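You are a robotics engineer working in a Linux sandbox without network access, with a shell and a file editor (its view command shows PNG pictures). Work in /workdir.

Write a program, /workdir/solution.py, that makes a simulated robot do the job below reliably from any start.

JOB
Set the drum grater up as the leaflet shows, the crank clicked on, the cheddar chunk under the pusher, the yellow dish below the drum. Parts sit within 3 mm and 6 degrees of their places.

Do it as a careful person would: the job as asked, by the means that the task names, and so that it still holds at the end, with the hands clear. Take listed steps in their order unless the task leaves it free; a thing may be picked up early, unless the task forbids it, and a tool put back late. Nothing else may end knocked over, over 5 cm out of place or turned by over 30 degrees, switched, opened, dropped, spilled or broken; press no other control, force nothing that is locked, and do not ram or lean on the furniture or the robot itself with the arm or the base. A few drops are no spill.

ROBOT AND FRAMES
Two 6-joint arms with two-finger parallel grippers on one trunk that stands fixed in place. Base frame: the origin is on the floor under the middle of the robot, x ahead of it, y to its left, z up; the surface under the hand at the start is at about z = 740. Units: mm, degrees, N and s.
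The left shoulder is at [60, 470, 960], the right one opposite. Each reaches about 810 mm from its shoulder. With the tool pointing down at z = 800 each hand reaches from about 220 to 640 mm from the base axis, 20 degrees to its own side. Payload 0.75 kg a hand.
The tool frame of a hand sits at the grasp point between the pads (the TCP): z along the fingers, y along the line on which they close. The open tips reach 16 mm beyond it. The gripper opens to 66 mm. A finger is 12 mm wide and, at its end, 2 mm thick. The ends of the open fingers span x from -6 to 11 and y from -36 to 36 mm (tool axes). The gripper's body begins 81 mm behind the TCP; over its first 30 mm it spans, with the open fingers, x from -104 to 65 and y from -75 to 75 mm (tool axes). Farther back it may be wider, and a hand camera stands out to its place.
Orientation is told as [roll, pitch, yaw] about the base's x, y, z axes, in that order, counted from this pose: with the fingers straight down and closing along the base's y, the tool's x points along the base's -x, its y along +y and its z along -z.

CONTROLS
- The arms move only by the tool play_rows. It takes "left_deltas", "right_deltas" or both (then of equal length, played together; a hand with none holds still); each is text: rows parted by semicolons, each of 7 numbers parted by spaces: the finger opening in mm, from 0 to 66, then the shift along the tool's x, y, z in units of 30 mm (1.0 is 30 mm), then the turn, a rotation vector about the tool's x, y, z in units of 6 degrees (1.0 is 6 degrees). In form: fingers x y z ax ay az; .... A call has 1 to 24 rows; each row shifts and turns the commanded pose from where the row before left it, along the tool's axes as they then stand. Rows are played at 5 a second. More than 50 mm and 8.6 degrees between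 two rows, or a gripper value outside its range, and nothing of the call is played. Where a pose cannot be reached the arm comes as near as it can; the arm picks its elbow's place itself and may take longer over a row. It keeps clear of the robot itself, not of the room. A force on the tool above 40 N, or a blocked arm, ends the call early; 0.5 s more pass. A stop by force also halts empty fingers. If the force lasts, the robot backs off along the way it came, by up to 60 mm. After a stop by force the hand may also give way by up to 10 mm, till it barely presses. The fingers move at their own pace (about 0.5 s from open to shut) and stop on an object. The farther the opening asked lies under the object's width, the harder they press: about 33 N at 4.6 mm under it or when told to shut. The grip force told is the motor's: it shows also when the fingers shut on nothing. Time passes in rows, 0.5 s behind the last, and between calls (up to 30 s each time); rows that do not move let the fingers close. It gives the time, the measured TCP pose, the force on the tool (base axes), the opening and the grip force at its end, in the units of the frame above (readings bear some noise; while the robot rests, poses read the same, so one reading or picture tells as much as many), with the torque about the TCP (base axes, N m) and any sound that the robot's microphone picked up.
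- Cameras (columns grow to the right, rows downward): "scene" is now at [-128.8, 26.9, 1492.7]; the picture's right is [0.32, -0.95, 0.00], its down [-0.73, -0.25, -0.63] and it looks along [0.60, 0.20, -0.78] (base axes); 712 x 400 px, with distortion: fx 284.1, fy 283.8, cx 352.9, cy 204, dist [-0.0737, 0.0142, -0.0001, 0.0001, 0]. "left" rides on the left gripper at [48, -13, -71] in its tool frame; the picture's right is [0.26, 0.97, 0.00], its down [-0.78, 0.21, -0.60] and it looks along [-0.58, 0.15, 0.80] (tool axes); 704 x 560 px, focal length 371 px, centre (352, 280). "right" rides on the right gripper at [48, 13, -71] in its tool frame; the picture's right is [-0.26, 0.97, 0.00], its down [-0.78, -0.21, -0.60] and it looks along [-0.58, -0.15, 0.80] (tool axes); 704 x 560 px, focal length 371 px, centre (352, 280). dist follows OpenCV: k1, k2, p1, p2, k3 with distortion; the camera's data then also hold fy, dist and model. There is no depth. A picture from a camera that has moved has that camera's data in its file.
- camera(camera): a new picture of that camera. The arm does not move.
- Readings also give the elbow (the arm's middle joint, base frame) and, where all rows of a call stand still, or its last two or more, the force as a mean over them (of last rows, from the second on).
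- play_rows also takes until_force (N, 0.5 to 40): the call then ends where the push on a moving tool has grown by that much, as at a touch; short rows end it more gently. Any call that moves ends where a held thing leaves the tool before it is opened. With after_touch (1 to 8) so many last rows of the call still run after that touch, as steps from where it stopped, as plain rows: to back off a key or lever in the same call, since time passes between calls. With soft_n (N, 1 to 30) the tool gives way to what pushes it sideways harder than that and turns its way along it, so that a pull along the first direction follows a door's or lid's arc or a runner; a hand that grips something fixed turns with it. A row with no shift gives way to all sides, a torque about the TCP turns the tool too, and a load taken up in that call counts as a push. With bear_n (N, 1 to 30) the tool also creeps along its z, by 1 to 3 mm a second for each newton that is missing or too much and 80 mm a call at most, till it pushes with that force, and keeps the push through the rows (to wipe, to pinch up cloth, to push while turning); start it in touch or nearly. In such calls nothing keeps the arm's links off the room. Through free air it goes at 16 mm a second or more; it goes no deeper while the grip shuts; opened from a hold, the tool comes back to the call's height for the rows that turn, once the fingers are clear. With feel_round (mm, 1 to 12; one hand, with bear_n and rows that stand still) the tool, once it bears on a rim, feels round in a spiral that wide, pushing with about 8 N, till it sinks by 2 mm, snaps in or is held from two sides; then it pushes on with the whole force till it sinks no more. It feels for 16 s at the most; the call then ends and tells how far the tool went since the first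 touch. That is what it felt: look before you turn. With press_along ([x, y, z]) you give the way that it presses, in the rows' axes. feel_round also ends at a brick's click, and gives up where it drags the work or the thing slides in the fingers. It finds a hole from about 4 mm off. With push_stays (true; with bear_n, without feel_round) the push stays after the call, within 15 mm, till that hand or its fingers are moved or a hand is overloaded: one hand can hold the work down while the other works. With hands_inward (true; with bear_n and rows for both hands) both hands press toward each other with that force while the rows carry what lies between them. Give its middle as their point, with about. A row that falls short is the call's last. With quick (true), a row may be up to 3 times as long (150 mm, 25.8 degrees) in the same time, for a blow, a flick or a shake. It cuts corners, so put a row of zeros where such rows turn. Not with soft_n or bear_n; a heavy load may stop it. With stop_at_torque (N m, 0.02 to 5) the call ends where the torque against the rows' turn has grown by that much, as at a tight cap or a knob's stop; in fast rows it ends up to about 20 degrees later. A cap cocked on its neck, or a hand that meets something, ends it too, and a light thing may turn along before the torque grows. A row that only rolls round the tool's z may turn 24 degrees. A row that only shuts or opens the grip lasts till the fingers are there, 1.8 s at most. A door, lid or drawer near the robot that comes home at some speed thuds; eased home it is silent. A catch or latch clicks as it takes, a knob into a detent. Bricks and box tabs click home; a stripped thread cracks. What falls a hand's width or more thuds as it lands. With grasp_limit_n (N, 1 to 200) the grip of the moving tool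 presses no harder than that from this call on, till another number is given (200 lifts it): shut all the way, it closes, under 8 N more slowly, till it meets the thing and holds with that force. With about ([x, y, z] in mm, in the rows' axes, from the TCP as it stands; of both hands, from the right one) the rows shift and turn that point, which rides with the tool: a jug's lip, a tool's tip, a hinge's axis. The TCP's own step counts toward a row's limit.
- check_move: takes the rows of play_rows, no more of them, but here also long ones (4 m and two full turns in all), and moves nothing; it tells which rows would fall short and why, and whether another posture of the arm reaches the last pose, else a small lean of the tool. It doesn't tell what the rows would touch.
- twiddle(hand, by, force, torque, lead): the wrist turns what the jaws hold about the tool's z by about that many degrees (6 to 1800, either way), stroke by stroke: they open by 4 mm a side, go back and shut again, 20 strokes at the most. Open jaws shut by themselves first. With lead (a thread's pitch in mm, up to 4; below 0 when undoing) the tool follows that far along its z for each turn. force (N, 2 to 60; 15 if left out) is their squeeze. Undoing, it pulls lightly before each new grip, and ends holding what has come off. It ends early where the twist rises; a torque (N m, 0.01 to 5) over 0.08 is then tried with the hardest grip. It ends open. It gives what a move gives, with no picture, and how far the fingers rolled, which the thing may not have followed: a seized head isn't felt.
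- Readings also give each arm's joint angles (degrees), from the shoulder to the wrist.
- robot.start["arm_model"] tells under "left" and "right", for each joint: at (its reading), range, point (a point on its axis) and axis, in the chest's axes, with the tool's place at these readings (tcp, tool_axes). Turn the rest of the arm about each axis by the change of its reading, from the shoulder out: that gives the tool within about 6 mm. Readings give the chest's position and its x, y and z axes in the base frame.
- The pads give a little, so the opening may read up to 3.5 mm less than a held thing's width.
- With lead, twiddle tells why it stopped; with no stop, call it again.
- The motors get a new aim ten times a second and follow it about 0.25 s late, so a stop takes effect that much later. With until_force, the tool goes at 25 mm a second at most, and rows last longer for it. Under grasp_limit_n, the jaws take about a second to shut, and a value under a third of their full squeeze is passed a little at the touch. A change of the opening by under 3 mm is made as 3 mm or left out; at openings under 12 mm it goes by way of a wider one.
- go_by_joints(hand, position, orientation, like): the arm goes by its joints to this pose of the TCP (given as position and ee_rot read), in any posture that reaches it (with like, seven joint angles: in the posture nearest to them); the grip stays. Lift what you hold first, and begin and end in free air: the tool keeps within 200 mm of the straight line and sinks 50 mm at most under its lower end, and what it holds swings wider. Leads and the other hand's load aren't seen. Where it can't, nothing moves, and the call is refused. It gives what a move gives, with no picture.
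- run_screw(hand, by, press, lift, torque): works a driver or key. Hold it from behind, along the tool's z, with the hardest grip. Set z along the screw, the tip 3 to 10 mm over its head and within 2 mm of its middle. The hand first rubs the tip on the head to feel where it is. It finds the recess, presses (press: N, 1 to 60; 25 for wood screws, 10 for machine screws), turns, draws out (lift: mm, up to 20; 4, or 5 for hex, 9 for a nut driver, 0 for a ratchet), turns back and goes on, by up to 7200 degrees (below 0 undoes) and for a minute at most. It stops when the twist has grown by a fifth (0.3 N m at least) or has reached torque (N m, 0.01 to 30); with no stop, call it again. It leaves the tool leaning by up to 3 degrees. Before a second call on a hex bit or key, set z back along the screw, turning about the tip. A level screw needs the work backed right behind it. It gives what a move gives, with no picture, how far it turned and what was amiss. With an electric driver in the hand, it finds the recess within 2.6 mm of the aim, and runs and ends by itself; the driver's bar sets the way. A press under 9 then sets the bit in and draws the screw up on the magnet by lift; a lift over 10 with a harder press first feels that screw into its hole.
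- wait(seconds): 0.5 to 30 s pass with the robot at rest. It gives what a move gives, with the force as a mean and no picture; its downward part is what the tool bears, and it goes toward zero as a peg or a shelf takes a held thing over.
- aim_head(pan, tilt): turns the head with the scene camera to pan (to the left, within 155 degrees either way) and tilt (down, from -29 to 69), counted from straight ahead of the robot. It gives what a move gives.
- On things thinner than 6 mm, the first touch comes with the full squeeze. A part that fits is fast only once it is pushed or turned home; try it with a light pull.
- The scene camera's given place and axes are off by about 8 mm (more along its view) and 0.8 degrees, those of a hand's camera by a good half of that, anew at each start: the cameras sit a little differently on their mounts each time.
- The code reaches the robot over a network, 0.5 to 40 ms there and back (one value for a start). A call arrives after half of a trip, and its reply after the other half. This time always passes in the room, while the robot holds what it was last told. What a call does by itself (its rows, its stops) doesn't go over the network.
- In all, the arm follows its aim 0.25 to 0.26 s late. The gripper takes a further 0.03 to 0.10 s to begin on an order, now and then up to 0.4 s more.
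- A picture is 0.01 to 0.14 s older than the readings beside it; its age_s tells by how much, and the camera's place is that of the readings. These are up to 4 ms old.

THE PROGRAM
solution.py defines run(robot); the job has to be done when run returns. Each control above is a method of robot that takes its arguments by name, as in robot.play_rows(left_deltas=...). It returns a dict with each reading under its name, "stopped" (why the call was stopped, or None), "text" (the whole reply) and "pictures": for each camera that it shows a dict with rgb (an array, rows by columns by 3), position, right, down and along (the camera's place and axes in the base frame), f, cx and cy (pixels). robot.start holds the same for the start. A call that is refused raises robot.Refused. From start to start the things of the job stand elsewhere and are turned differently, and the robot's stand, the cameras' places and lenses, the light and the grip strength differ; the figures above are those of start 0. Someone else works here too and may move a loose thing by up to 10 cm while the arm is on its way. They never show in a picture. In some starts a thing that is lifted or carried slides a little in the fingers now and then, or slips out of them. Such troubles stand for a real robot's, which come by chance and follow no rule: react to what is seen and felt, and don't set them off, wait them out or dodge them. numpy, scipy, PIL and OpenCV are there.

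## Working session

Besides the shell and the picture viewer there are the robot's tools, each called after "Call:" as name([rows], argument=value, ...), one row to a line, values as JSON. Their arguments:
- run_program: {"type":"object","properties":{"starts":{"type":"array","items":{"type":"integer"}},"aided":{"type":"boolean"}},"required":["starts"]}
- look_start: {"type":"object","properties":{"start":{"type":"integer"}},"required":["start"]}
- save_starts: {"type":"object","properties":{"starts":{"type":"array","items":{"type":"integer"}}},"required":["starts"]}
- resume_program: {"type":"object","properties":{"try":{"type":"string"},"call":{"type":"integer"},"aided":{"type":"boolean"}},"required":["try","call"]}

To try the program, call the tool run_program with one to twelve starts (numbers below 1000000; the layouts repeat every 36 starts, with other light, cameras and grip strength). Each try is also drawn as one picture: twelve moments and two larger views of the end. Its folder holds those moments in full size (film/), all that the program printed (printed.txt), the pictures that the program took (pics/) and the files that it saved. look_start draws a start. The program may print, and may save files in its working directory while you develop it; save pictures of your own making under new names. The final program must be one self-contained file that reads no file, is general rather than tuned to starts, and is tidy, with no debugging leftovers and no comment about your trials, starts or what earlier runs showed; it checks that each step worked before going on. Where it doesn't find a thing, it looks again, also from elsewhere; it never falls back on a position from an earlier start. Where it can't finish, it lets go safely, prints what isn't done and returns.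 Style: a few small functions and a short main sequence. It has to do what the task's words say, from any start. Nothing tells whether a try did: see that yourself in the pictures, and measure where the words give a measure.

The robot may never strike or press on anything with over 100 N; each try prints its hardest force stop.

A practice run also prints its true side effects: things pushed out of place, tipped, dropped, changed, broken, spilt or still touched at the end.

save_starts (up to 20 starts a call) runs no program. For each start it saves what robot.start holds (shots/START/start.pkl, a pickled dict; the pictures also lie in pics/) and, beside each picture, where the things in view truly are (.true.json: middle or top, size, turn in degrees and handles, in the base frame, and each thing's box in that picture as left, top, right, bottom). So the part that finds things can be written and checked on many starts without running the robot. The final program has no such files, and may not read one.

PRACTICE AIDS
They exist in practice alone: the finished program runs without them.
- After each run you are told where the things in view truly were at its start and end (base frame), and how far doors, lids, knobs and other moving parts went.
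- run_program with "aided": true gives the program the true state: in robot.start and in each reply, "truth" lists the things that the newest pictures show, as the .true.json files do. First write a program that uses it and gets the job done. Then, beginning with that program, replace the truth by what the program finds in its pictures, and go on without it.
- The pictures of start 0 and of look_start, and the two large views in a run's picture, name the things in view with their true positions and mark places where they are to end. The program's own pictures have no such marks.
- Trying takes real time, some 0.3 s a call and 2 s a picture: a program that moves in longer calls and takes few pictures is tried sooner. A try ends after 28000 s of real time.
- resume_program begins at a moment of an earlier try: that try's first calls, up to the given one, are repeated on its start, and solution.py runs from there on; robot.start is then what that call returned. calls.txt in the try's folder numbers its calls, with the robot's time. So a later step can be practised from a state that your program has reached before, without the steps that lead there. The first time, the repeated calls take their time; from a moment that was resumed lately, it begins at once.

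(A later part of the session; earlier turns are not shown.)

```bash
cd /workdir && cat src/c_*.py src/h_*.py
```

```text
# ---------------------------------------------------------------------------------------------------------------- parts

SHAPES = {
    "base": Shape(
        ("teal", block(100, 52, 29.8, 0, 15.8, steps=7)),
        ("teal", lathe([(40, 15.8), (40, 19), (36.6, 19), (36.6, 15.8)], shift(-50))),
        ("teal", loft([(22.1, 20.2, 3.6, 15.8), (22.1, 20.2, 3.6, 40), (15.2, 13.2, 0, 40), (15.2, 13.2, 0, 15.8)],
                      shift(40)))),
    "housing": Shape(
        ("teal", lathe([(28.4, -40), (32.9, -40), (32.9, 40), (8.4, 40), (8.4, 36), (28.4, 36), (28.4, -40)],
                       shift(z=55) @ turn(y=90))),
        ("teal", loft([(24.8, 20.8, 2.7, 77), (24.8, 20.8, 2.7, 101), (20.9, 16.8, 0, 101), (20.9, 16.8, 0, 77)])),
        ("teal", loft([(0, 0, 0, 21), (15.3, 13.3, 0, 21), (15.3, 13.3, 0, 0), (20.8, 19, 2.6, 0),
                       (20.8, 19, 2.6, 31)]))),
    "dish": Shape(("yellow", lathe([(0, 0), (32.7, 0), (34.8, 2.2), (43.2, 42), (42.2, 42.8), (41.3, 43), (40.5, 42.7),
                                    (39.9, 41.9), (32.6, 4.5), (0, 4.5)], steps=10))),
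    "drum": Shape(
        ("white", lathe([(25, 14.8), (25, 0), (27.8, 0), (27.8, 14.8), (25, 14.8)])),
        ("steel", lathe([(25, 84.2), (25, 14.8), (27.8, 14.8), (27.8, 84.2)])),
        ("white", lathe([(0, 84.2), (27.9, 84.2), (27.9, 88.8), (26.2, 90.4), (0, 90.4)])),
        ("white", lathe([(7.4, 90.4), (7.4, 95.9), (0, 95.9)], steps=5)),
        ("white", loft([(4.7, 4.7, 0, 95.9), (4.7, 4.7, 0, 109), (3.8, 3.8, 0, 110), (0, 0, 0, 110)]))),
    "crank": Shape(
        ("white", loft([(0, 0, 0, 15), (5.4, 5.4, 0, 15), (5.4, 5.4, 0, 0), (12.1, 12.1, 8, 0), (12.1, 12.1, 8, 18.9),
                        (0, 0, 0, 18.9)], steps=5)),
        ("white", block(36.75, 9.1, 8.5, 0, 9, shift(41.75), steps=5)),
        ("teal", lathe([(8.35, 9), (11.4, 40.3), (8.1, 46), (0, 46)], shift(68.2), steps=6))),
    "cheddar": Shape(("orange", block(18.4, 14.2, 0, 0, 42))),
    "pusher": Shape(("white", block(20.2, 16.05, 0, 0, 56.2)), ("white", block(26, 22, 7.35, 56.2, 66))),
    "column": Shape(("white", loft([(0, 0, 0, 0), (14, 12, 0, 0), (15, 13, 0, 1), (15, 13, 0, 74), (14, 12, 0, 75),
                                    (0, 0, 0, 75)]))),
    "chute": Shape(("clear", loft([(25.55, 21.7, 0, 0), (28.5, 24.5, 3, 0), (28.5, 24.5, 3, 11.8),
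                                   (24.4, 20.4, 2.7, 11.8), (24.4, 20.4, 2.7, 60), (21.2, 17.2, 0, 60),
                                   (21.2, 17.2, 0, 12.1), (25.55, 21.7, 0, 12.1), (25.55, 21.7, 0, 0)]))),
    "leaflet": Shape(("white", block(210, 0.6, 0, 0, 305, shift(z=0.3) @ turn(x=-30))),
                     ("white", block(210, 95, 0, 0, 1, shift(y=98)))),
}


@dataclass
class Pinch:
    """A place to grip: the pads' frame, the width, how far the tips reach beyond, and whether it suits seating."""
    frame: np.ndarray
    width: float
    tip: float
    cost: float = 0.0
    seats: bool = True


def box_pinches(x, y, heights, tip, cost=0.0, seats=True):
    """Pinches across both widths of a box."""
    return [Pinch(shift(z=z) @ turn(z=angle), width, tip, cost, seats)
            for z in heights for angle, width in ((90, x), (0, y))]


def round_pinches(frame, width, tip, cost=0.0, seats=True):
    return [Pinch(frame @ turn(z=angle), width, tip, cost, seats) for angle in range(0, 180, 15)]


PINCHES = {
    "base": [Pinch(shift(40, 0, 34) @ turn(z=90), 44.3, 9), Pinch(shift(40, 0, 34), 40.3, 9),
             *(Pinch(shift(-50) @ turn(z=angle) @ shift(0, 38.3, 22), 3.4, 2, 12) for angle in range(0, 360, 15))],
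    "column": box_pinches(30, 26, [18, 37.5, 57], 12) + box_pinches(30, 26, [8, 67], 5, 2, False),
    "housing": [Pinch(shift(z=96) @ turn(z=90), 49.7, 7), Pinch(shift(z=93), 41.6, 9),
                *box_pinches(41.7, 38, [10], 8, 1)],
    "drum": round_pinches(shift(z=4), 55.6, 6, 1) + [pinch for z in (30, 50, 68)
                                                      for pinch in round_pinches(shift(z=z), 55.6, 9, seats=False)],
    "crank": [Pinch(shift(z=15) @ turn(z=90), 24.2, 6), Pinch(shift(z=12), 24.2, 8),
              *(Pinch(shift(x, y, width / 2) @ turn(x=90), width, 6, cost, False) for x, y, width, cost in
                [(34, 0, 9, 0), (34, -3, 9, 1), (34, 3, 9, 1), (0, -5, 18.9, 1), (0, 5, 18.9, 1)]),
              *round_pinches(shift(68.2, 0, 34), 22, 7, 0.5, False)],
    "cheddar": box_pinches(38, 30, [9, 21, 33], 9),
    "chute": box_pinches(48.9, 40.9, [30, 46], 12),
    "pusher": box_pinches(52, 44, [61], 7) + box_pinches(40.4, 32.1, [22, 42], 10, 0.3),
    "dish": [Pinch(turn(z=angle) @ shift(0, 39.7, 33) @ turn(x=-11.5), 4, 9) for angle in range(0, 360, 20)],
}


def box_turns(height=None):
    """The turns that leave a box as it was; given its height, also those that swap its ends."""
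    turns = turn(z=[0, 180])
    return turns if height is None else np.r_[turns, turns @ shift(z=height) @ turn(x=180)]


SYMMETRIES = {"base": turn(z=[0]), "housing": turn(z=[0]), "crank": turn(z=[0]), "column": box_turns(75),
              "cheddar": box_turns(42), "chute": box_turns(), "pusher": box_turns(), "drum": turn(z=[0, 90, 180, 270]),
              "dish": turn(z=np.arange(0, 360, 20)), "leaflet": turn(z=[0])}
LOOKALIKES = {"housing": turn(z=[0, 180]), "drum": turn(z=np.arange(-42, 48, 6)), "crank": turn(z=np.arange(0, 360, 5))}


@dataclass
class Seat:
    """Where a part belongs in its host, how far it is guided on its way there, and how much play it then has.

    It comes from the direction out, and counts as home within the slack: along that direction and in all.
    """
    host: str
    pose: np.ndarray
    depth: float
    play: tuple
    out: tuple = (0, 0, 1)
    aside: tuple = (0, 0, 0)
    spins: tuple = (0,)
    slack: tuple = (2.5, 3.5)

    @property
    def entry(self):
        """The offset from the seat at which the free way ends."""
        return np.multiply(self.out, self.depth + 25) + self.aside


SEATS = {
    "column": Seat("base", shift(40, 0, 16), 24, (0.15, 0.15, 0.2, 0.4, 0.4, 0.4)),
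    "housing": Seat("column", shift(z=55), 20, (0.2, 0.2, 0.3, 0.6, 0.6, 0.6)),
    "drum": Seat("housing", shift(-54.4, 0, 55) @ turn(y=90), 76, (0.4, 0.4, 0.8, 0.4, 0.4, 3), out=(-1, 0, 0),
                 spins=tuple(range(0, 90, 15))),
    "crank": Seat("drum", shift(z=96), 14, (0.3, 0.3, 0.5, 1, 1, 3), spins=(0, 90, 180, 270)),
    "cheddar": Seat("housing", shift(z=83), 18, (1, 1.3, 0.8, 6, 2, 2), slack=(4, 5)),
    "chute": Seat("housing", shift(z=89), 36, (0.4, 0.4, 0.3, 0.4, 0.4, 1)),
    "pusher": Seat("chute", shift(z=36), 24, (0.6, 0.6, 1, 1.2, 1.2, 1.2)),
    "dish": Seat("base", shift(-50, 0, 15.8), 3.5, (2, 2, 0.5, 1, 1, 3), aside=(-25, 0, 0)),
}


def seat_poses(name, seat):
    """All poses in which a part sits right in its host."""
    return (seat.pose @ turn(z=seat.spins)[:, None] @ SYMMETRIES[name]).reshape(-1, 4, 4)


def stack_on(base):
    """The poses of all parts of the finished grater."""
    poses = {"base": base}
    for name, seat in SEATS.items():
        poses[name] = poses[seat.host] @ seat.pose
    return poses


def grounded(name, pose):
    """The pose, shifted so that the part's middle is over the origin and its lowest point at height zero."""
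    x, y, _ = placed(pose, SHAPES[name].centre[None])[0]
    return shift(-x, -y, -placed(pose, SHAPES[name].corners)[:, 2].min()) @ pose


@cache
def rests_of(name):
    """Grounded poses in which a part lies still on a level top; the one on its foot comes first."""
    shape, found = SHAPES[name], []
    corners = shape.corners - shape.surface[0].mean(0)
    for down in np.unique(ConvexHull(corners).equations[:, :3].round(4), axis=0):
        pose = np.eye(4)
        pose[:3, :3] = Rotation.align_vectors([0, 0, -1], down)[0].as_matrix()
        feet = placed(pose, corners)
        height = -feet[:, 2].min()
        margin = -ConvexHull(feet[feet[:, 2] < 0.3 - height, :2], qhull_options="QJ").equations[:, 2].max()
        found.append((margin / height + 100 * (down[2] < -0.999), down, grounded(name, pose)))
    rests = []
    for steadiness, down, pose in sorted(found, key=lambda entry: -entry[0]):
        if steadiness > 0.09 and all((SYMMETRIES[name][:, :3, :3] @ down @ rest[2, :3]).min() > -0.7 for rest in rests):
            rests.append(pose)
    return np.array(rests)


# ------------------------------------------------------------------------------------------------------------- planning

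STANDOFF = 55
MIDDLE = np.array([360, 0, TABLE])
DECK_EDGE = np.array([182, 838])
BALL_ROOM = 1.2 * BALL_RADII + 1.5
STRAIN_ZONE = np.array([20, 20, 45, 90, 35, 30])


def other(side):
    return "right" if side == "left" else "left"


class Obstacles:
    """What an arm has to keep clear of: the things on the table, ghosts of parts where they will be, and the other arm.

    That arm counts where it is and at the tool poses in sweep.
    """
    CORNER, CELL, CELLS = np.array([160, -480, TABLE]), 8, np.array([84, 140, 48])

    def __init__(self, world, without=(), arm=None, sweep=(), ghosts=()):
        things = [*((name, world.pose(name)) for name in world.parts if name not in without), *ghosts]
        clouds = [placed(pose, SHAPES[name].surface[0]) for name, pose in things]
        self.tree = cKDTree(np.concatenate(clouds + [world.fixtures]), balanced_tree=False)
        empty = np.ones(self.CELLS, bool)
        empty[self.cells(self.tree.data)] = False
        self.rough = self.CELL * distance_transform_edt(empty)
        self.arm = [] if arm is None else world.balls(arm, world.joints_for(arm, np.array([world.pose(arm), *sweep])))

    def cells(self, points):
        cells = np.clip(np.rint((points - self.CORNER) / self.CELL), 0, self.CELLS - 1).astype(int)
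        return tuple(np.moveaxis(cells, -1, 0))

    def distance(self, points):
        """Roughly how far each point is from the nearest thing."""
        return self.rough[self.cells(points)]

    def clearance(self, centres, radii):
        """Least free distance of each set of balls."""
        deck = norm(np.maximum(centres[..., ::2] - DECK_EDGE, 0), axis=-1)
        free = np.minimum(deck, centres[..., 2] - TABLE + 0.14 * radii)
        for balls in self.arm:
            free = np.minimum(free, (cdist(centres.reshape(-1, 3), balls) - BALL_ROOM - 10).min(1).reshape(free.shape))
        things = self.distance(centres)
        near = (things < np.minimum(radii + 16, 36)) & (np.minimum(free, things) - radii > -12).all(-1, keepdims=True)
        things[near] = self.tree.query(centres[near], eps=0.05)[0]
        return (np.minimum(free, things) - radii).min(-1)


def strain(q):
    """Cost of a posture, which grows toward the joint limits."""
    room = np.minimum(q - JOINT_LIMITS[0], JOINT_LIMITS[1] - q)
    return np.where(room.min(-1) < 6, np.inf, 3 * (np.maximum(1 - room / STRAIN_ZONE, 0) ** 2).sum(-1))


def spaced(corners, pace=1.0):
    """Postures along straight joint moves from corner to corner, a row apart, slower at both ends."""
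    dense = np.concatenate([np.linspace(a, b, 12)[:-1] for a, b in zip(corners, corners[1:])] + [corners[-1:]])
    tools = forward(dense)
    travel, swing = apart(tools[:-1], tools[1:])
    lengths = np.max([travel / 25, swing / 5.5, np.abs(np.diff(dense, axis=0)).max(1) / 7], 0)
    rows = np.r_[0, np.cumsum(lengths / pace + 1e-6)]
    speeds = np.ones(int(rows[-1]) + 2)
    speeds[[0, -1]] = 0.5
    marks = speeds.cumsum() / speeds.sum() * rows[-1]
    return np.column_stack([np.interp(marks, rows, joint) for joint in dense.T])


def detours(world, side, start, goal):
    """Batches of ways between two postures, given by their corners: first plain ones, then ever more scattered ones."""
    def raised(q, height):
        return np.clip(world.joints_for(side, shift(z=height) @ world.tool_at(side, q)), *(JOINT_LIMITS + [[5], [-5]]))

    yield ([[start, goal]] + [[start, raised((start + goal) / 2, height), goal] for height in (50, 120)]
           + [[start, raised(start, up), raised(goal, down), goal] for up in (1, 60, 140) for down in (1, 60, 140)])
    for scatter in np.outer([10, 20], [1, 1, 1, 2, 1, 2]):
        yield [[start, *(raised(RANDOM.normal(q, scatter), 60) for q in (start, goal)), goal] for _ in range(60)]


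def route(world, side, goal, gap):
    """Corners of a free way through joint space for an arm and what it holds."""
    start, load = world.joints[side], world.held_by(side)
    obstacles = Obstacles(world, [load], other(side))
    cargo = np.zeros((0, 3)) if load is None else placed(world.pose(load, side), SHAPES[load].surface[0][:80])
    radii = np.r_[BALL_ROOM, np.full(len(cargo), 5)]

    def free(q):
        centres = np.concatenate([world.balls(side, q, gap), placed(world.tool_at(side, q), cargo)], -2)
        return obstacles.clearance(centres, radii)

    def cost(corners):
        path = spaced(corners, 0.6)
        room, low = free(path), np.clip(TABLE + 150 - world.tool_at(side, path)[:, 2, 3], 0, 40) * (load is None)
        near_start = np.interp(np.arange(len(path)), [3, 8], [1, 0])
        blocked = (room < np.minimum(tight[0] * near_start, tight[1] * near_start[::-1])).any()
        return np.inf if blocked else len(room) + (np.maximum(25 - room, 0) ** 2 + low).sum() / 30

    tight = np.minimum(free(np.array([start, goal])) - 1, 0)
    if tight[1] < -12:
        raise Stuck(f"no room for the {side} arm")
    for ways in detours(world, side, start, goal):
        costs = [cost(np.array(way)) for way in ways]
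        if min(costs) < np.inf:
            return np.array(ways[np.argmin(costs)])
    raise Stuck(f"no free way for the {side} arm")


def viewpoint(world, side, points, distance, unlike=(), sweep=()):
    """A posture from which a hand's camera sees most of the points, across the lines of sight given in unlike."""
    count, target, camera = 6000, points.mean(0), f"{side} camera"
    bearing, roll = RANDOM.uniform(0, 360, (2, count))
    slant, reach = RANDOM.uniform(100, 170, count), distance * 2.4 ** RANDOM.uniform(0, 1, count)
    eyes = shift(*target) @ turn(z=bearing) @ turn(y=slant) @ shift(z=-reach) @ turn(z=roll) @ turn(x=-19)
    q = world.joints_for(side, eyes @ world.pose(side, camera))
    costs = strain(q) / 3 + 2 * reach / distance + norm(q - world.joints[side], axis=1) / 150
    costs += sum(2.5 * (unit(target - eyes[:, :3, 3]) @ sight) ** 2 for sight in unlike)
    order = np.argsort(costs)[:min(1200, np.isfinite(costs).sum())]
    order = order[Obstacles(world, (), other(side), sweep).clearance(world.balls(side, q[order]), BALL_ROOM) > 12][:40]
    if not len(order):
        raise Trouble(f"no viewpoint for the {side} camera")
    shown = [world.unhidden(placed(inv(eyes[k]), points), camera, eye=eyes[k]).mean() for k in order]
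    return q[order[np.argmin(costs[order] - 3 * np.array(shown) / (max(shown) + 1e-6))]]


@dataclass
class Grasp:
    """Tool poses in a part's frame, each with the width between the pads, a cost and whether it will do for seating.

    A grasp with a skew stands at that angle to the part's faces, and the part turns to suit the shutting fingers.
    """
    pose: np.ndarray
    width: np.ndarray
    cost: np.ndarray
    seats: np.ndarray
    skew: np.ndarray

    def __getitem__(self, index):
        return Grasp(*(values[index] for values in vars(self).values()))

    @property
    def opening(self):
        return np.minimum(self.width + 16 + 0.6 * np.abs(self.skew), OPEN)


def joined(grasps):
    return Grasp(*map(np.concatenate, zip(*(vars(some).values() for some in grasps))))


def approaches(pinches):
    """All ways to come at the pinches."""
    angles, flips = (values.ravel() for values in np.meshgrid(np.arange(0, 360, 15), [0, 180]))
    return joined(Grasp(pinch.frame @ turn(y=angles) @ turn(z=flips) @ shift(-3, 0, pinch.tip - 16),
                        *(np.full(len(angles), value) for value in (pinch.width, pinch.cost, pinch.seats, 0)))
                  for pinch in pinches)


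def clear_of(name, grasps):
    """Those of the grasps that leave the open fingers clear of the part."""
    tree = cKDTree(SHAPES[name].surface[0])
    balls = placed(grasps.pose @ shift(z=-np.arange(0, 50, 6))[:, None], hand_balls(grasps.opening))
    return grasps[(tree.query(balls)[0] - 1.1 * BALL_RADII[:balls.shape[-2]]).min((0, 2)) > 1.5]


@cache
def grasps_of(name):
    return clear_of(name, approaches(PINCHES[name]))


def stretched_grasps(name, pose):
    """Grasps for an arm that has to stretch: less deep, or swung about the vertical."""
    grasps = approaches(PINCHES[name])
    tools = pose @ grasps.pose
    upright = np.flatnonzero((np.abs(tools[:, 2, 1]) < 0.2) & (tools[:, 2, 2] < -0.2))
    index, skews, short = grid(upright, [-28, -14, 0, 14, 28], [0, 4]).T
    some, tools = grasps[index.astype(int)], tools[index.astype(int)]
    pads = shift(*(tools @ PADS)[:, :3, 3].T)
    swung = inv(pose) @ pads @ turn(z=skews) @ inv(pads) @ tools @ shift(z=-short)
    return clear_of(name, Grasp(swung, some.width, some.cost + np.abs(skews) / 7 + short / 2, skews > np.inf, skews))


def grasp_costs(world, obstacles, grasps, poses, lift=UP):
    """Cost for each hand, pose of a part and grasp, where the hand can come at the part and carry it off by lift."""
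    tools = poses[:, None] @ grasps.pose
    costs = np.full((len(SIDES), *tools.shape[:2]), np.inf)
    level = np.nonzero(tools[..., 2, 2] < 0.1)
    tools = tools[level]
    stations = np.array([tools, tools @ shift(z=-STANDOFF), shift(*lift) @ tools, tools @ shift(z=-15)])
    for side, side_costs in zip(SIDES, costs):
        q = world.joints_for(side, stations)
        effort = strain(q).max(0) + np.where(np.abs(q - q[0]).max((0, 2)) > 40, np.inf, 0)
        fine = np.isfinite(effort)
        where, room = tuple(index[fine] for index in level), np.full(fine.sum(), 50.0)
        for posture in q[:, fine]:
            free = room > 0
            balls = world.balls(side, posture[free], grasps.opening[where[1][free]])[:, :-5]
            room[free] = np.minimum(room[free], obstacles.clearance(balls, BALL_ROOM[:-5]))
        side_costs[where] = np.where(room > 0, effort[fine] + np.maximum(1 - room / 12, 0) ** 2, np.inf)
    return costs + grasps.cost / 2


def first_grasps(world, name, obstacles, held):
    """A part's grasps and their costs for each hand where it is; if it is held, by that grasp alone."""
    grasps, pose = grasps_of(name), world.pose(name)
    if held is None:
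        costs = grasp_costs(world, obstacles, grasps, pose[None], world.way_out(name))[:, 0]
        if costs.min() > 3 and world.frames[name].parent == "room":
            grasps = joined([grasps, stretched_grasps(name, pose)])
            costs = grasp_costs(world, obstacles, grasps, pose[None], world.way_out(name))[:, 0]
        for failed in (pose for part, pose in world.failed_grasps if part == name):
            distance, angle = apart((SYMMETRIES[name] @ failed)[:, None], grasps.pose)
            costs += 0.8 * ((distance < 10) & (angle < 20)).any(0)
        return grasps, costs
    side = world.frames[name].parent
    grasps = joined([replace(held, pose=world.pose(side, name))[None], grasps])
    costs = np.full((len(SIDES), len(grasps.cost)), np.inf)
    costs[list(SIDES).index(side), 0] = 0
    return grasps, costs


def stopovers(world, name, obstacles, count, place_costs):
    """Poses, spread over the cheapest places on the table, in which a part can be put down, and a cost for each."""
    shape = SHAPES[name]
    room = np.minimum(obstacles.distance(TOP[:, None] + np.outer([15, 50], [0, 0, 1])).min(1), world.margins + 15)
    costs = place_costs + (70 - np.minimum(room, 70)) / 18
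    spots = spread_out(TOP, np.where(room < 0.45 * shape.radius + 15, np.inf, costs), count, 50)
    rests = (rests_of(name)[:, None] @ SYMMETRIES[name][:1 if name == "drum" else None]).reshape(-1, 4, 4)
    rests = rests[np.sort(np.unique(rests[:, 2, :3].round(1) + 0, axis=0, return_index=True)[1])]
    same = rests[:, 2, :3] @ world.pose(name)[2, :3] > 0.7
    turns = turn(z=np.arange(0, 360, 12 if name == "drum" else 24) + RANDOM.uniform(0, 24, (len(spots), 1)))
    poses = shift(*spots.T)[:, None, None] @ turns[:, :, None] @ rests
    points = placed(poses, shape.surface[0][:100])
    free = np.minimum(obstacles.distance(points), world.margins[top_cells(points)] + 5).min(-1) > 18
    costs = np.where(same | (rests[:, 2, 2] > 0.99), 0, 3) + 0.07 * np.arange(len(spots))[:, None, None]
    return poses[free], np.broadcast_to(costs, free.shape)[free]


@dataclass
class Move:
    """One hand takes a part by a grasp and brings it to one of some poses."""
    side: str
    grasp: Grasp
    pose: np.ndarray
    index: int


def cheapest(costs, grasps, poses, name):
    """The move with the least of the costs, which are given for each hand, pose and grasp."""
    if np.isinf(costs.min(initial=np.inf)):
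        raise Stuck(f"no way to take the {name} and bring it there")
    side, index, grasp = np.unravel_index(costs.argmin(), costs.shape)
    return Move(list(SIDES)[side], grasps[grasp], poses[index], index)


def plan_transfer(world, name, goals, entry, goal_costs, held=None):
    """The first move of the cheapest series that brings a part to a goal; the goals come first among the poses."""
    around = Obstacles(world, [name])
    grasps, pick = first_grasps(world, name, around, held)
    direct = np.full((len(SIDES), len(goals), len(grasps.cost)), np.inf)
    direct[..., grasps.seats] = grasp_costs(world, around, grasps[grasps.seats], goals, entry) + goal_costs[..., None]
    if (pick + direct.min(1)).min() < direct.min() + 5:
        return cheapest(pick[:, None] + direct, grasps, goals, name)
    for spots, tries in ((10, 80), (24, 250)):
        luck = RANDOM.uniform(0, 3, len(grasps.cost))
        some = np.unique([np.argsort(cost + luck)[:tries] for cost in (pick.min(0), direct.min((0, 1)), grasps.cost)])
        stops, stop_costs = stopovers(world, name, around, spots, norm(TOP - MIDDLE, axis=1) / 110)
        at_stops, ends = grasp_costs(world, around, grasps[some], stops), direct[..., some]
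        for _ in range(3):
            onward = (at_stops + ends.min(1)[:, None]).min((0, 2)) + stop_costs + 3
            ends = np.concatenate([direct[..., some], at_stops + onward[:, None]], 1)
        costs = pick[:, None, some] + ends
        if costs.min() < np.inf or np.isinf(pick.min() + direct.min()):
            break
    return cheapest(costs, grasps[some], np.r_[goals, stops], name)


def plan_aside(world, name, ghosts, held=None):
    """The move that puts a part down away from the middle, clear of the ghosts, and in reach once these are real."""
    grasps, pick = first_grasps(world, name, Obstacles(world, [name]), held)
    some = np.argsort(pick.min(0) + RANDOM.uniform(0, 1, len(grasps.cost)))[:min(60, np.isfinite(pick).any(0).sum())]
    later = Obstacles(world, [name] * (held is not None), ghosts=ghosts)
    places = np.maximum(200 - norm(TOP - MIDDLE, axis=1), 0) / 50 + norm(TOP - world.pose(name)[:3, 3], axis=1) / 200
    for spots in (16, 60):
        stops, stop_costs = stopovers(world, name, later, spots, places + np.maximum(TOP[:, 0] - 560, 0) / 30)
        costs = pick[:, None, some] + grasp_costs(world, later, grasps[some], stops) + stop_costs[:, None]
        if costs.min(initial=np.inf) < np.inf:
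            break
    return cheapest(costs, grasps[some], stops, name)


def plan_guide(world, name, grasps, ways, way_costs, arm=None):
    """The best hand, but for arm, and grasp to lead a part, without lifting it, along one of the ways."""
    obstacles = Obstacles(world, world.borne_by(name) + [world.held_by(arm)], arm)
    costs = grasp_costs(world, obstacles, grasps, ways.reshape(-1, 4, 4), np.zeros(3))
    costs[[side == arm for side in SIDES]] = np.inf
    costs = costs.reshape(len(SIDES), *ways.shape[:2], -1).max(2) + way_costs[:, None]
    return cheapest(costs, grasps, ways[:, -1], name)
```

```bash
cd /workdir && cat src/b_*.py src/f_*.py
```

```text
# --------------------------------------------------------------------------------------------------------------- shapes

def skin(rings):
    """Triangles that join each ring of corners to the next."""
    a, b = rings, np.roll(rings, -1, 1)
    return np.concatenate([np.stack([a[:-1], b[:-1], b[1:]], 2), np.stack([a[:-1], b[1:], a[1:]], 2)]).reshape(-1, 3, 3)


def loft(sections, pose=np.eye(4), steps=4):
    """Solid whose sections are rounded boxes: half length, half width, corner radius, height."""
    angle = np.concatenate([np.linspace(quarter, quarter + 1, steps) for quarter in range(4)]) * np.pi / 2
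    sx, sy = np.repeat([1, -1, -1, 1], steps), np.repeat([1, 1, -1, -1], steps)
    rings = [np.c_[sx * (x - r) + r * np.cos(angle), sy * (y - r) + r * np.sin(angle), 0 * angle + z]
             for x, y, r, z in sections]
    return skin(placed(pose, np.array(rings)))


def lathe(profile, pose=np.eye(4), steps=9):
    return loft([(r, r, r, z) for r, z in profile], pose, steps)


def block(x, y, r, bottom, top, pose=np.eye(4), steps=4):
    return loft([(0, 0, 0, bottom), (x, y, r, bottom), (x, y, r, top), (0, 0, 0, top)], pose, steps)


class Shape:
    """Coloured solids, with the edges between their faces and points spread over their surface."""

    def __init__(self, *solids):
        faces = np.concatenate([triangles for _, triangles in solids])
        owner = np.repeat(np.arange(len(solids)), [len(triangles) for _, triangles in solids])
        normals = np.cross(faces[:, 1] - faces[:, 0], faces[:, 2] - faces[:, 0])
        keep = norm(normals, axis=1) > 1e-4
        self.faces, self.normals, self.owner = faces[keep], unit(normals[keep]), owner[keep]
        self.colours = np.array([colour for colour, _ in solids])[self.owner]
        self.corners = np.unique(self.faces.reshape(-1, 3).round(3), axis=0)
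        self.centre = (self.corners.min(0) + self.corners.max(0)) / 2
        self.radius = norm(self.corners - self.centre, axis=1).max()

    @cached_property
    def edges(self):
        """Both ends of each edge, the two faces that meet there, and whether they make a crease."""
        sides = {(owner, *face[k], *face[k - 2]): index
                 for index, (owner, face) in enumerate(zip(self.owner, self.faces.round(3).tolist())) for k in range(3)}
        pairs = [(key[1:], (index, sides.get((key[0], *key[4:], *key[1:4]), index))) for key, index in sides.items()]
        ends, faces = np.array([p[0] for p in pairs]).reshape(-1, 2, 3), np.array([p[1] for p in pairs])
        flatness = (self.normals[faces[:, 0]] * self.normals[faces[:, 1]]).sum(1)
        keep = (faces[:, 0] < faces[:, 1]) & (flatness < 0.9999)
        return ends[keep], faces[keep], flatness[keep] < 0.8

    @cached_property
    def surface(self):
        """Points about 3 mm apart, and the face that each lies on."""
        points, owners = [], []
        for index, face in enumerate(self.faces):
            shares = np.linspace(0, 1, int(norm(face - face[[1, 2, 0]], axis=1).max() / 2.5) + 2)
            u, v = (grid[np.add.outer(shares, shares) <= 1.001] for grid in np.meshgrid(shares, shares))
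            points.append(np.c_[u, v, 1 - u - v] @ face)
            owners.append(np.full(len(u), index))
        points, owners = np.concatenate(points), np.concatenate(owners)
        order = RANDOM.permutation(len(points))
        keep = RANDOM.permutation(order[np.unique(np.floor(points[order] / 3), axis=0, return_index=True)[1]])
        return points[keep], owners[keep]


def fingers(gap, margin=0.0):
    """The two fingers in the tool's frame."""
    sections = np.array([(-25, 22, 6.4, 36, -68), (-25, 21.8, 6.4, 30, -50), (-14.4, 15.5, 3.45, 17.6, -20),
                         (-1.7, 8.25, 0, 1.73, 16.2)]) + margin * np.array([-1, 1, -1, 1, 1])
    rings = np.array([[[x1, y0, z], [x1, y1, z], [x0, y1, z], [x0, y0, z]] for x0, x1, y0, y1, z in sections])
    finger = skin(np.concatenate([rings[:1, [0] * 4], rings, rings[-1:, [0] * 4]])) + [0, gap / 2, 0]
    return Shape(("black", finger), ("black", (finger * [1, -1, 1])[:, ::-1]))


FINGER_BALLS = np.array([(x, y, z, r) for xs, y, z, r in [
    ((0.5, 6), 1, 14.5, 1.8), ((-1, 7), 2.6, 8, 2.8), ((-3, 7), 5.2, 0, 4.2), ((-5, 7.5), 7.8, -10, 5.8),
    ((-7.5, 8.5), 11, -22, 7.8), ((-10, 9), 15, -37, 10.3), ((-13, 11), 19, -55, 13), ((-10, 10), 20, -73, 13)]
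    for x in xs])
PALM_BALLS = np.array([(0, y, -98, 25) for y in (-56, -28, 0, 28, 56)] + [(0, 0, z, 36) for z in (-130, -165, -200)]
                      + [(-78, 0, -122, 35), (-45, 0, -130, 27), (48, -12, -88, 21), (48, 12, -88, 21)], float)
BALL_RADII = np.r_[FINGER_BALLS[:, 3], FINGER_BALLS[:, 3], PALM_BALLS[:, 3], [33] * 6, [45] * 5]


def hand_balls(gap):
    """Centres of balls that fill the hand, in the tool's frame."""
    finger = FINGER_BALLS[:, :3] + np.multiply.outer(gap, [0, 0.5, 0])[..., None, :]
    palm = np.broadcast_to(PALM_BALLS[:, :3], finger.shape[:-2] + (len(PALM_BALLS), 3))
    return np.concatenate([finger, finger * [1, -1, 1], palm], -2)


def arm_balls(q, gap):
    """Centres of balls that fill the hand and the arm, in the shoulder's frame."""
    links = link_poses(q)
    return np.concatenate([placed(links[..., 5, :, :] @ FLANGE, hand_balls(gap)),
                           placed(links[..., 2, :, :], np.outer(np.arange(6), [50, 0, 0])),
                           placed(links[..., 1, :, :], np.outer(np.arange(1, 6), [0, 0, 58]))], -2)


# ---------------------------------------------------------------------------------------------------------------- world

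WOBBLE = np.array([0.35, 0.35, 0.35, 0.12, 0.12, 0.12])
MODEL_ERROR = np.diag(np.square([0.12, 0.12, 0.12, 0.2, 0.2, 0.2]))
PADS = shift(3, 0, 8)
UP = np.array([0, 0, 40.0])
ON_TABLE = np.array([1e3, 1e3, 0.2, 0.2, 0.2, 1e3])


class World(Belief):
    """The belief about the arms, the cameras and the parts, and how pictures correct it.

    Fixtures are points on all other things; till these have been seen, a lid over the table stands in for them.
    """

    def __init__(self):
        super().__init__()
        self.joints, self.gaps, self.parts, self.margins, self.failed_grasps = {}, {}, [], None, []
        self.fixtures = np.r_[grid(np.arange(220, 680, 15), np.arange(-500, 700, 15), TABLE + 125),
                              grid(680, np.arange(-500, 700, 15), TABLE + np.arange(0, 280, 15))]
        self.put("scene camera", "room", np.eye(4), [5, 5, 9, 0.6, 0.6, 0.6])
        for side in SIDES:
            self.put(f"{side} 0", "room", SHOULDERS[side], [4, 4, 4, 0.4, 0.4, 0.4])
            for joint, sigma in enumerate((0.5, 0.6, 0.7, 2.7, 2.7, 2.7)):
                self.put(f"{side} {joint + 1}", f"{side} {joint}", np.eye(4), sigma * JOINT_AXES[joint])
            self.put(side, f"{side} 6", FLANGE, WOBBLE)
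            self.put(f"{side} camera", side, MOUNTS[side], [3, 3, 5.5, 0.3, 0.3, 0.3])

    def set_arms(self, joints, gaps):
        for side, q in joints.items():
            travel = norm(q - self.joints.get(side, q))
            self.fade(side, np.exp(-travel / 12), WOBBLE)
            for joint, step in enumerate(joint_steps(q)):
                self.frames[f"{side} {joint + 1}"].rest = step
        self.joints, self.gaps = {**self.joints, **joints}, {**self.gaps, **gaps}

    def replay(self, pictures):
        """Goes through earlier pictures with the arms set as they then were."""
        now = self.joints, self.gaps
        for picture in pictures:
            self.set_arms(picture.joints, picture.gaps)
            yield picture
        self.set_arms(*now)

    def offsets(self, side):
        """True joint angles less their readings."""
        return (log6(np.array([self.frames[f"{side} {joint + 1}"].error for joint in range(6)])) * JOINT_AXES).sum(1)

    def joints_for(self, side, tool):
        """What the joints read when the tool truly is at this pose."""
        return inverse(inv(self.pose(f"{side} 0")) @ tool @ inv(self.frames[side].error)) - self.offsets(side)

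    def tool_at(self, side, q):
        return self.pose(f"{side} 0") @ forward(q + self.offsets(side)) @ self.frames[side].error

    def balls(self, side, q=None, gap=None):
        q, gap = self.joints[side] if q is None else q, self.gaps[side] if gap is None else gap
        return placed(self.pose(f"{side} 0"), arm_balls(q + self.offsets(side), gap))

    def held_by(self, side):
        return next((name for name in self.parts if self.frames[name].parent == side), None)

    def add_part(self, name, pose, sigma):
        self.put(name, "room", pose, sigma)
        self.parts = [part for part in SHAPES if part in self.parts or part == name]

    def forget(self, name):
        """Drops a part, and those that sat on it, from what is known."""
        self.parts = [part for part in self.parts if part not in self.borne_by(name)]

    def adopt(self, trial):
        vars(self).update(vars(trial))

    def borne_by(self, name):
        """A part and all that sit on it."""
        return sum((self.borne_by(child) for child in self.parts if self.frames[child].parent == name), [name])

    @property
    def loose(self):
        return [name for name in SEATS if name in self.parts and self.frames[name].parent == "room"]

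    @property
    def undone(self):
        return [name for name in SEATS if not self.sits(name)]

    def nearest_seat(self, name):
        """A part's seat, in the one of its like turns that the part is nearest to; the drum may have any turn."""
        seat, now = SEATS[name], self.pose(name, SEATS[name].host)
        poses = seat.pose @ turn(z=np.arange(0, 360, 0.5)) if name == "drum" else seat_poses(name, seat)
        return replace(seat, pose=poses[apart(now, poses)[1].argmin()])

    def sits(self, name):
        seat = SEATS[name]
        if name not in self.parts or self.frames[name].parent != seat.host:
            return False
        offset = (self.pose(name, seat.host) - seat.pose)[:3, 3]
        return name == "crank" or (abs(offset @ seat.out) < seat.slack[0] and norm(offset) < seat.slack[1])

    def way_out(self, name):
        """The shift that frees a part from the table or from its seat."""
        if self.frames[name].parent == "room":
            return UP * (name != "base")
        seat = SEATS[name]
        return self.pose(seat.host)[:3, :3] @ seat.out * (seat.depth + 15)

    def points(self, name, count):
        return placed(self.pose(name), SHAPES[name].surface[0][:count])

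    def sight(self, side, points):
        return unit(points.mean(0) - self.pose(f"{side} camera")[:3, 3])

    def tool_for(self, side, pose):
        """Where a tool is when the part that it holds is at this pose."""
        return pose @ self.pose(side, self.held_by(side))

    def take(self, name, side, grasp):
        """The shut fingers have centred the part between their pads."""
        pads = self.pose(side) @ PADS
        self.attach(name, side)
        self.loosen(name, [0.7, 3, 0.7, 2, 1.5, 2], pads)
        self.hold_to(name, side, inv(grasp.pose), [1e3, 0.4, 1e3, 1, 1e3, 1], pads)
        pivot = shift(*pads[:3, 3])
        local = self.pose("room", name) @ pivot
        self.move(name, local @ turn(z=0.7 * grasp.skew) @ inv(local))
        self.loosen(name, [0, 0, 0, 0, 0, 0.45 * grasp.skew], pivot)

    def doubt(self, name, slide=4):
        """Allows for a part being about so many mm from where it was thought to be between the pads or in its seat."""
        parent = self.frames[name].parent
        if parent in SIDES:
            self.loosen(name, [slide, 0.2, slide, 0.5, 2.5 * slide, 0.5], self.pose(parent) @ PADS)
        elif parent in SHAPES:
            self.loosen(name, np.hypot(SEATS[name].play, [0, 0, slide, 0, 0, 0]))

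    def seat(self, name, seat):
        self.put(name, seat.host, seat.pose, seat.play)

    def shake(self):
        """Allows for what a hand's work on the grater may have shifted."""
        self.loosen("base", [0.7, 0.7, 0, 0, 0, 0.4])
        for name in self.parts:
            if self.frames[name].parent in SHAPES:
                self.fade(name, 0.6, SEATS[name].play)

    def middle(self, name):
        """A frame with the room's axes in a part's middle."""
        return shift(*placed(self.pose(name), SHAPES[name].centre[None])[0])

    def set_down(self, name, within=np.inf):
        """The part has been left on the table, where it may have shifted a little."""
        self.attach(name, "room")
        self.loosen(name, [2, 2, 2, 2, 2, 2], self.middle(name))
        self.stand(name, within)

    def stand(self, name, within=np.inf):
        """Takes in that a part lies in its nearest rest, unless it is not within so many mm and degrees of that."""
        pose, shape = self.pose(name), SHAPES[name]
        ups = (rests_of(name)[:, None] @ SYMMETRIES[name])[..., 2, :3].reshape(-1, 3)
        up = pose[:3, :3] @ ups[np.argmax(ups @ pose[2, :3])]
        if name == "drum" and abs(pose[2, 2]) < 0.7:
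            up = unit([0, 0, 1] - pose[2, 2] * pose[:3, 2])
        centre = self.middle(name)
        level = centre @ turn(*np.degrees(np.cross(up, [0, 0, 1]))) @ inv(centre) @ pose
        level[2, 3] += TABLE - placed(level, shape.corners)[:, 2].min()
        if max(apart(pose, level)) < within:
            self.hold_to(name, "room", level, ON_TABLE * (4 if name == "crank" else 1), centre)

    def unhidden(self, points, camera, but=None, eye=None):
        """Which points, given in the camera's frame, nothing hides from it, where it is or at the pose eye."""
        room = inv(self.pose(camera) if eye is None else eye)
        faces, hidden, bulky = [], np.zeros(len(points), bool), BALL_RADII > 12
        for side in SIDES:
            own = camera.startswith(side)
            hand = self.pose(side, camera) if own else room @ self.pose(side)
            faces.append(placed(hand, fingers(self.gaps[side], 1.5).faces))
            if not own:
                hidden |= behind_balls(points, placed(room, self.balls(side)[bulky]), BALL_RADII[bulky] + 6)
        for name in self.parts:
            shape, view = SHAPES[name], room @ self.pose(name)
            in_line = norm(np.cross(unit(points), placed(view, shape.centre[None])), axis=1) < shape.radius
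            if name not in (but, "chute") and in_line.any():
                faces.append(placed(view, shape.faces))
        return ~hidden & ~behind_faces(points, np.concatenate(faces))

    def edges_in(self, picture, name, view, count):
        """Points on the edges that a picture should show of a part at the pose view; denser on one in its seat."""
        points, directions = outline(SHAPES[name], view, count * (6 if self.frames[name].parent in SHAPES else 1))
        seen = placed(view, points)
        keep = np.flatnonzero(picture.covers(seen) & self.unhidden(seen, picture.camera, name))
        if len(keep) and np.ptp(picture.project(seen[keep]), axis=0).max() < 20:
            keep = keep[:0]
        return points[keep], directions[keep]

    def track(self, name, picture, least=0.4):
        """Fits a part to a picture and learns from a good fit; gives its quality, or None if the part hardly shows."""
        view, jacobian, cov = self.relative(name, picture.camera)
        cov, twist = cov + MODEL_ERROR, np.zeros(6)
        points, directions = self.edges_in(picture, name, view, 160)
        if len(points) < 30:
            return None
        points, directions = (values[::len(points) // 160 + 1] for values in (points, directions))
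        pull = pixel_jacobian(picture, view, points, picture.edge_pixels(view, points, directions)[1])
        if np.mean((pull @ cov * pull).sum(1)) > 2 ** 2:
            twist = search_twist(
                lambda steps, wide: picture.edge_support(view @ steps, points, directions, wide).mean(1), cov)
        points, directions = self.edges_in(picture, name, view @ se3(twist), 400)
        if len(points) < 70:
            return None
        twist, after, quality = fit_edges(picture, view, points, directions, cov, twist)
        if quality >= least:
            self.fuse(jacobian, cov, twist, after)
        return quality

    def read_turn(self, name, pictures):
        """Turns a part to the one of its look-alike poses whose edges the pictures show best; gives the lead it has."""
        turns, nudges, votes = LOOKALIKES[name], shift(*grid(*[np.linspace(-2, 2, 9)] * 2, 0).T), 0
        for picture in self.replay(pictures):
            supports = (picture.edge_support(view @ nudges, *self.edges_in(picture, name, view, 600), False)
                        for view in self.pose(name, picture.camera) @ turns)
            votes += np.array([(support - 0.25).sum(1).max() for support in supports])
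        self.move(name, turns[votes.argmax()])
        self.loosen(name, [0.5, 0.5, 1, 0, 0, 3])
        return votes.max() - np.median(votes)

    def calibrate_mount(self, side, picture):
        """Learns where a hand's camera sits from the outline of the fingers."""
        view, jacobian, cov = self.relative(side, picture.camera)
        cov = cov + np.diag(np.square([0.5, 0.5, 0.5, 0.3, 0.3, 0.3]))
        points, directions = outline(fingers(self.gaps[side]), view, 700, creases=False)
        keep = (points[:, 2] > -42) & picture.covers(placed(view, points))
        points, directions = points[keep], directions[keep]
        black = cv2.erode(picture.rgb.max(2), np.ones((9, 9)))[None] < 70

        def score(steps, wide):
            support = picture.edge_support(view @ steps, points[::3], directions[::3], wide)
            return (support * picture.read(black, 0, picture.project(placed(view @ steps, points[::3])))).mean(1)

        twist, after, quality = fit_edges(picture, view, points, directions, cov, search_twist(score, cov, 8000))
        if quality > 0.3:
            self.fuse(jacobian, cov, twist, after)
        return quality
```

```bash
cd /workdir && ls runs/038_start169 runs/038_start169/film runs/042_start169 runs/042_start169/pics runs/043_start169/pics runs/044_start169/pics; cut -c1-170 runs/038_start169/printed.txt | head -120
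```

```text
runs/038_start169:
calls.txt
film.png
printed.txt
solution.py

runs/042_start169:
calls.txt
film
film.png
pics
printed.txt
solution.py

runs/042_start169/pics:
391_right.json
391_right.png
392_left.json
392_left.png

runs/043_start169/pics:
428_right.json
428_right.png
429_left.json
429_left.png

runs/044_start169/pics:
432_right.json
432_right.png
433_left.json
433_left.png
Looking again: cannot make out the cheddar.
Looking again: the fingers missed the cheddar.
Looking again: cannot make room.
Looking again: cannot make room.
Looking again: cannot make room.
Looking again: cannot make room.
Looking again: cannot make room.
Looking again: cannot make room.
Looking again: cannot make room.
Looking again: cannot make room.
Looking again: cannot make room.
Looking again: cannot make room.
Looking again: cannot make room.
Looking again: cannot make room.
Looking again: cannot make room.
Looking again: cannot make room.
Looking again: cannot make room.
Looking again: cannot make room.
Looking again: cannot make room.
Looking again: cannot make room.
Looking again: cannot make room.
Looking again: cannot make room.
Looking again: cannot make room.
Looking again: cannot make room.
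Not done: cheddar, chute, pusher, dishls: cannot access 'runs/038_start169/film': No such file or directory
```

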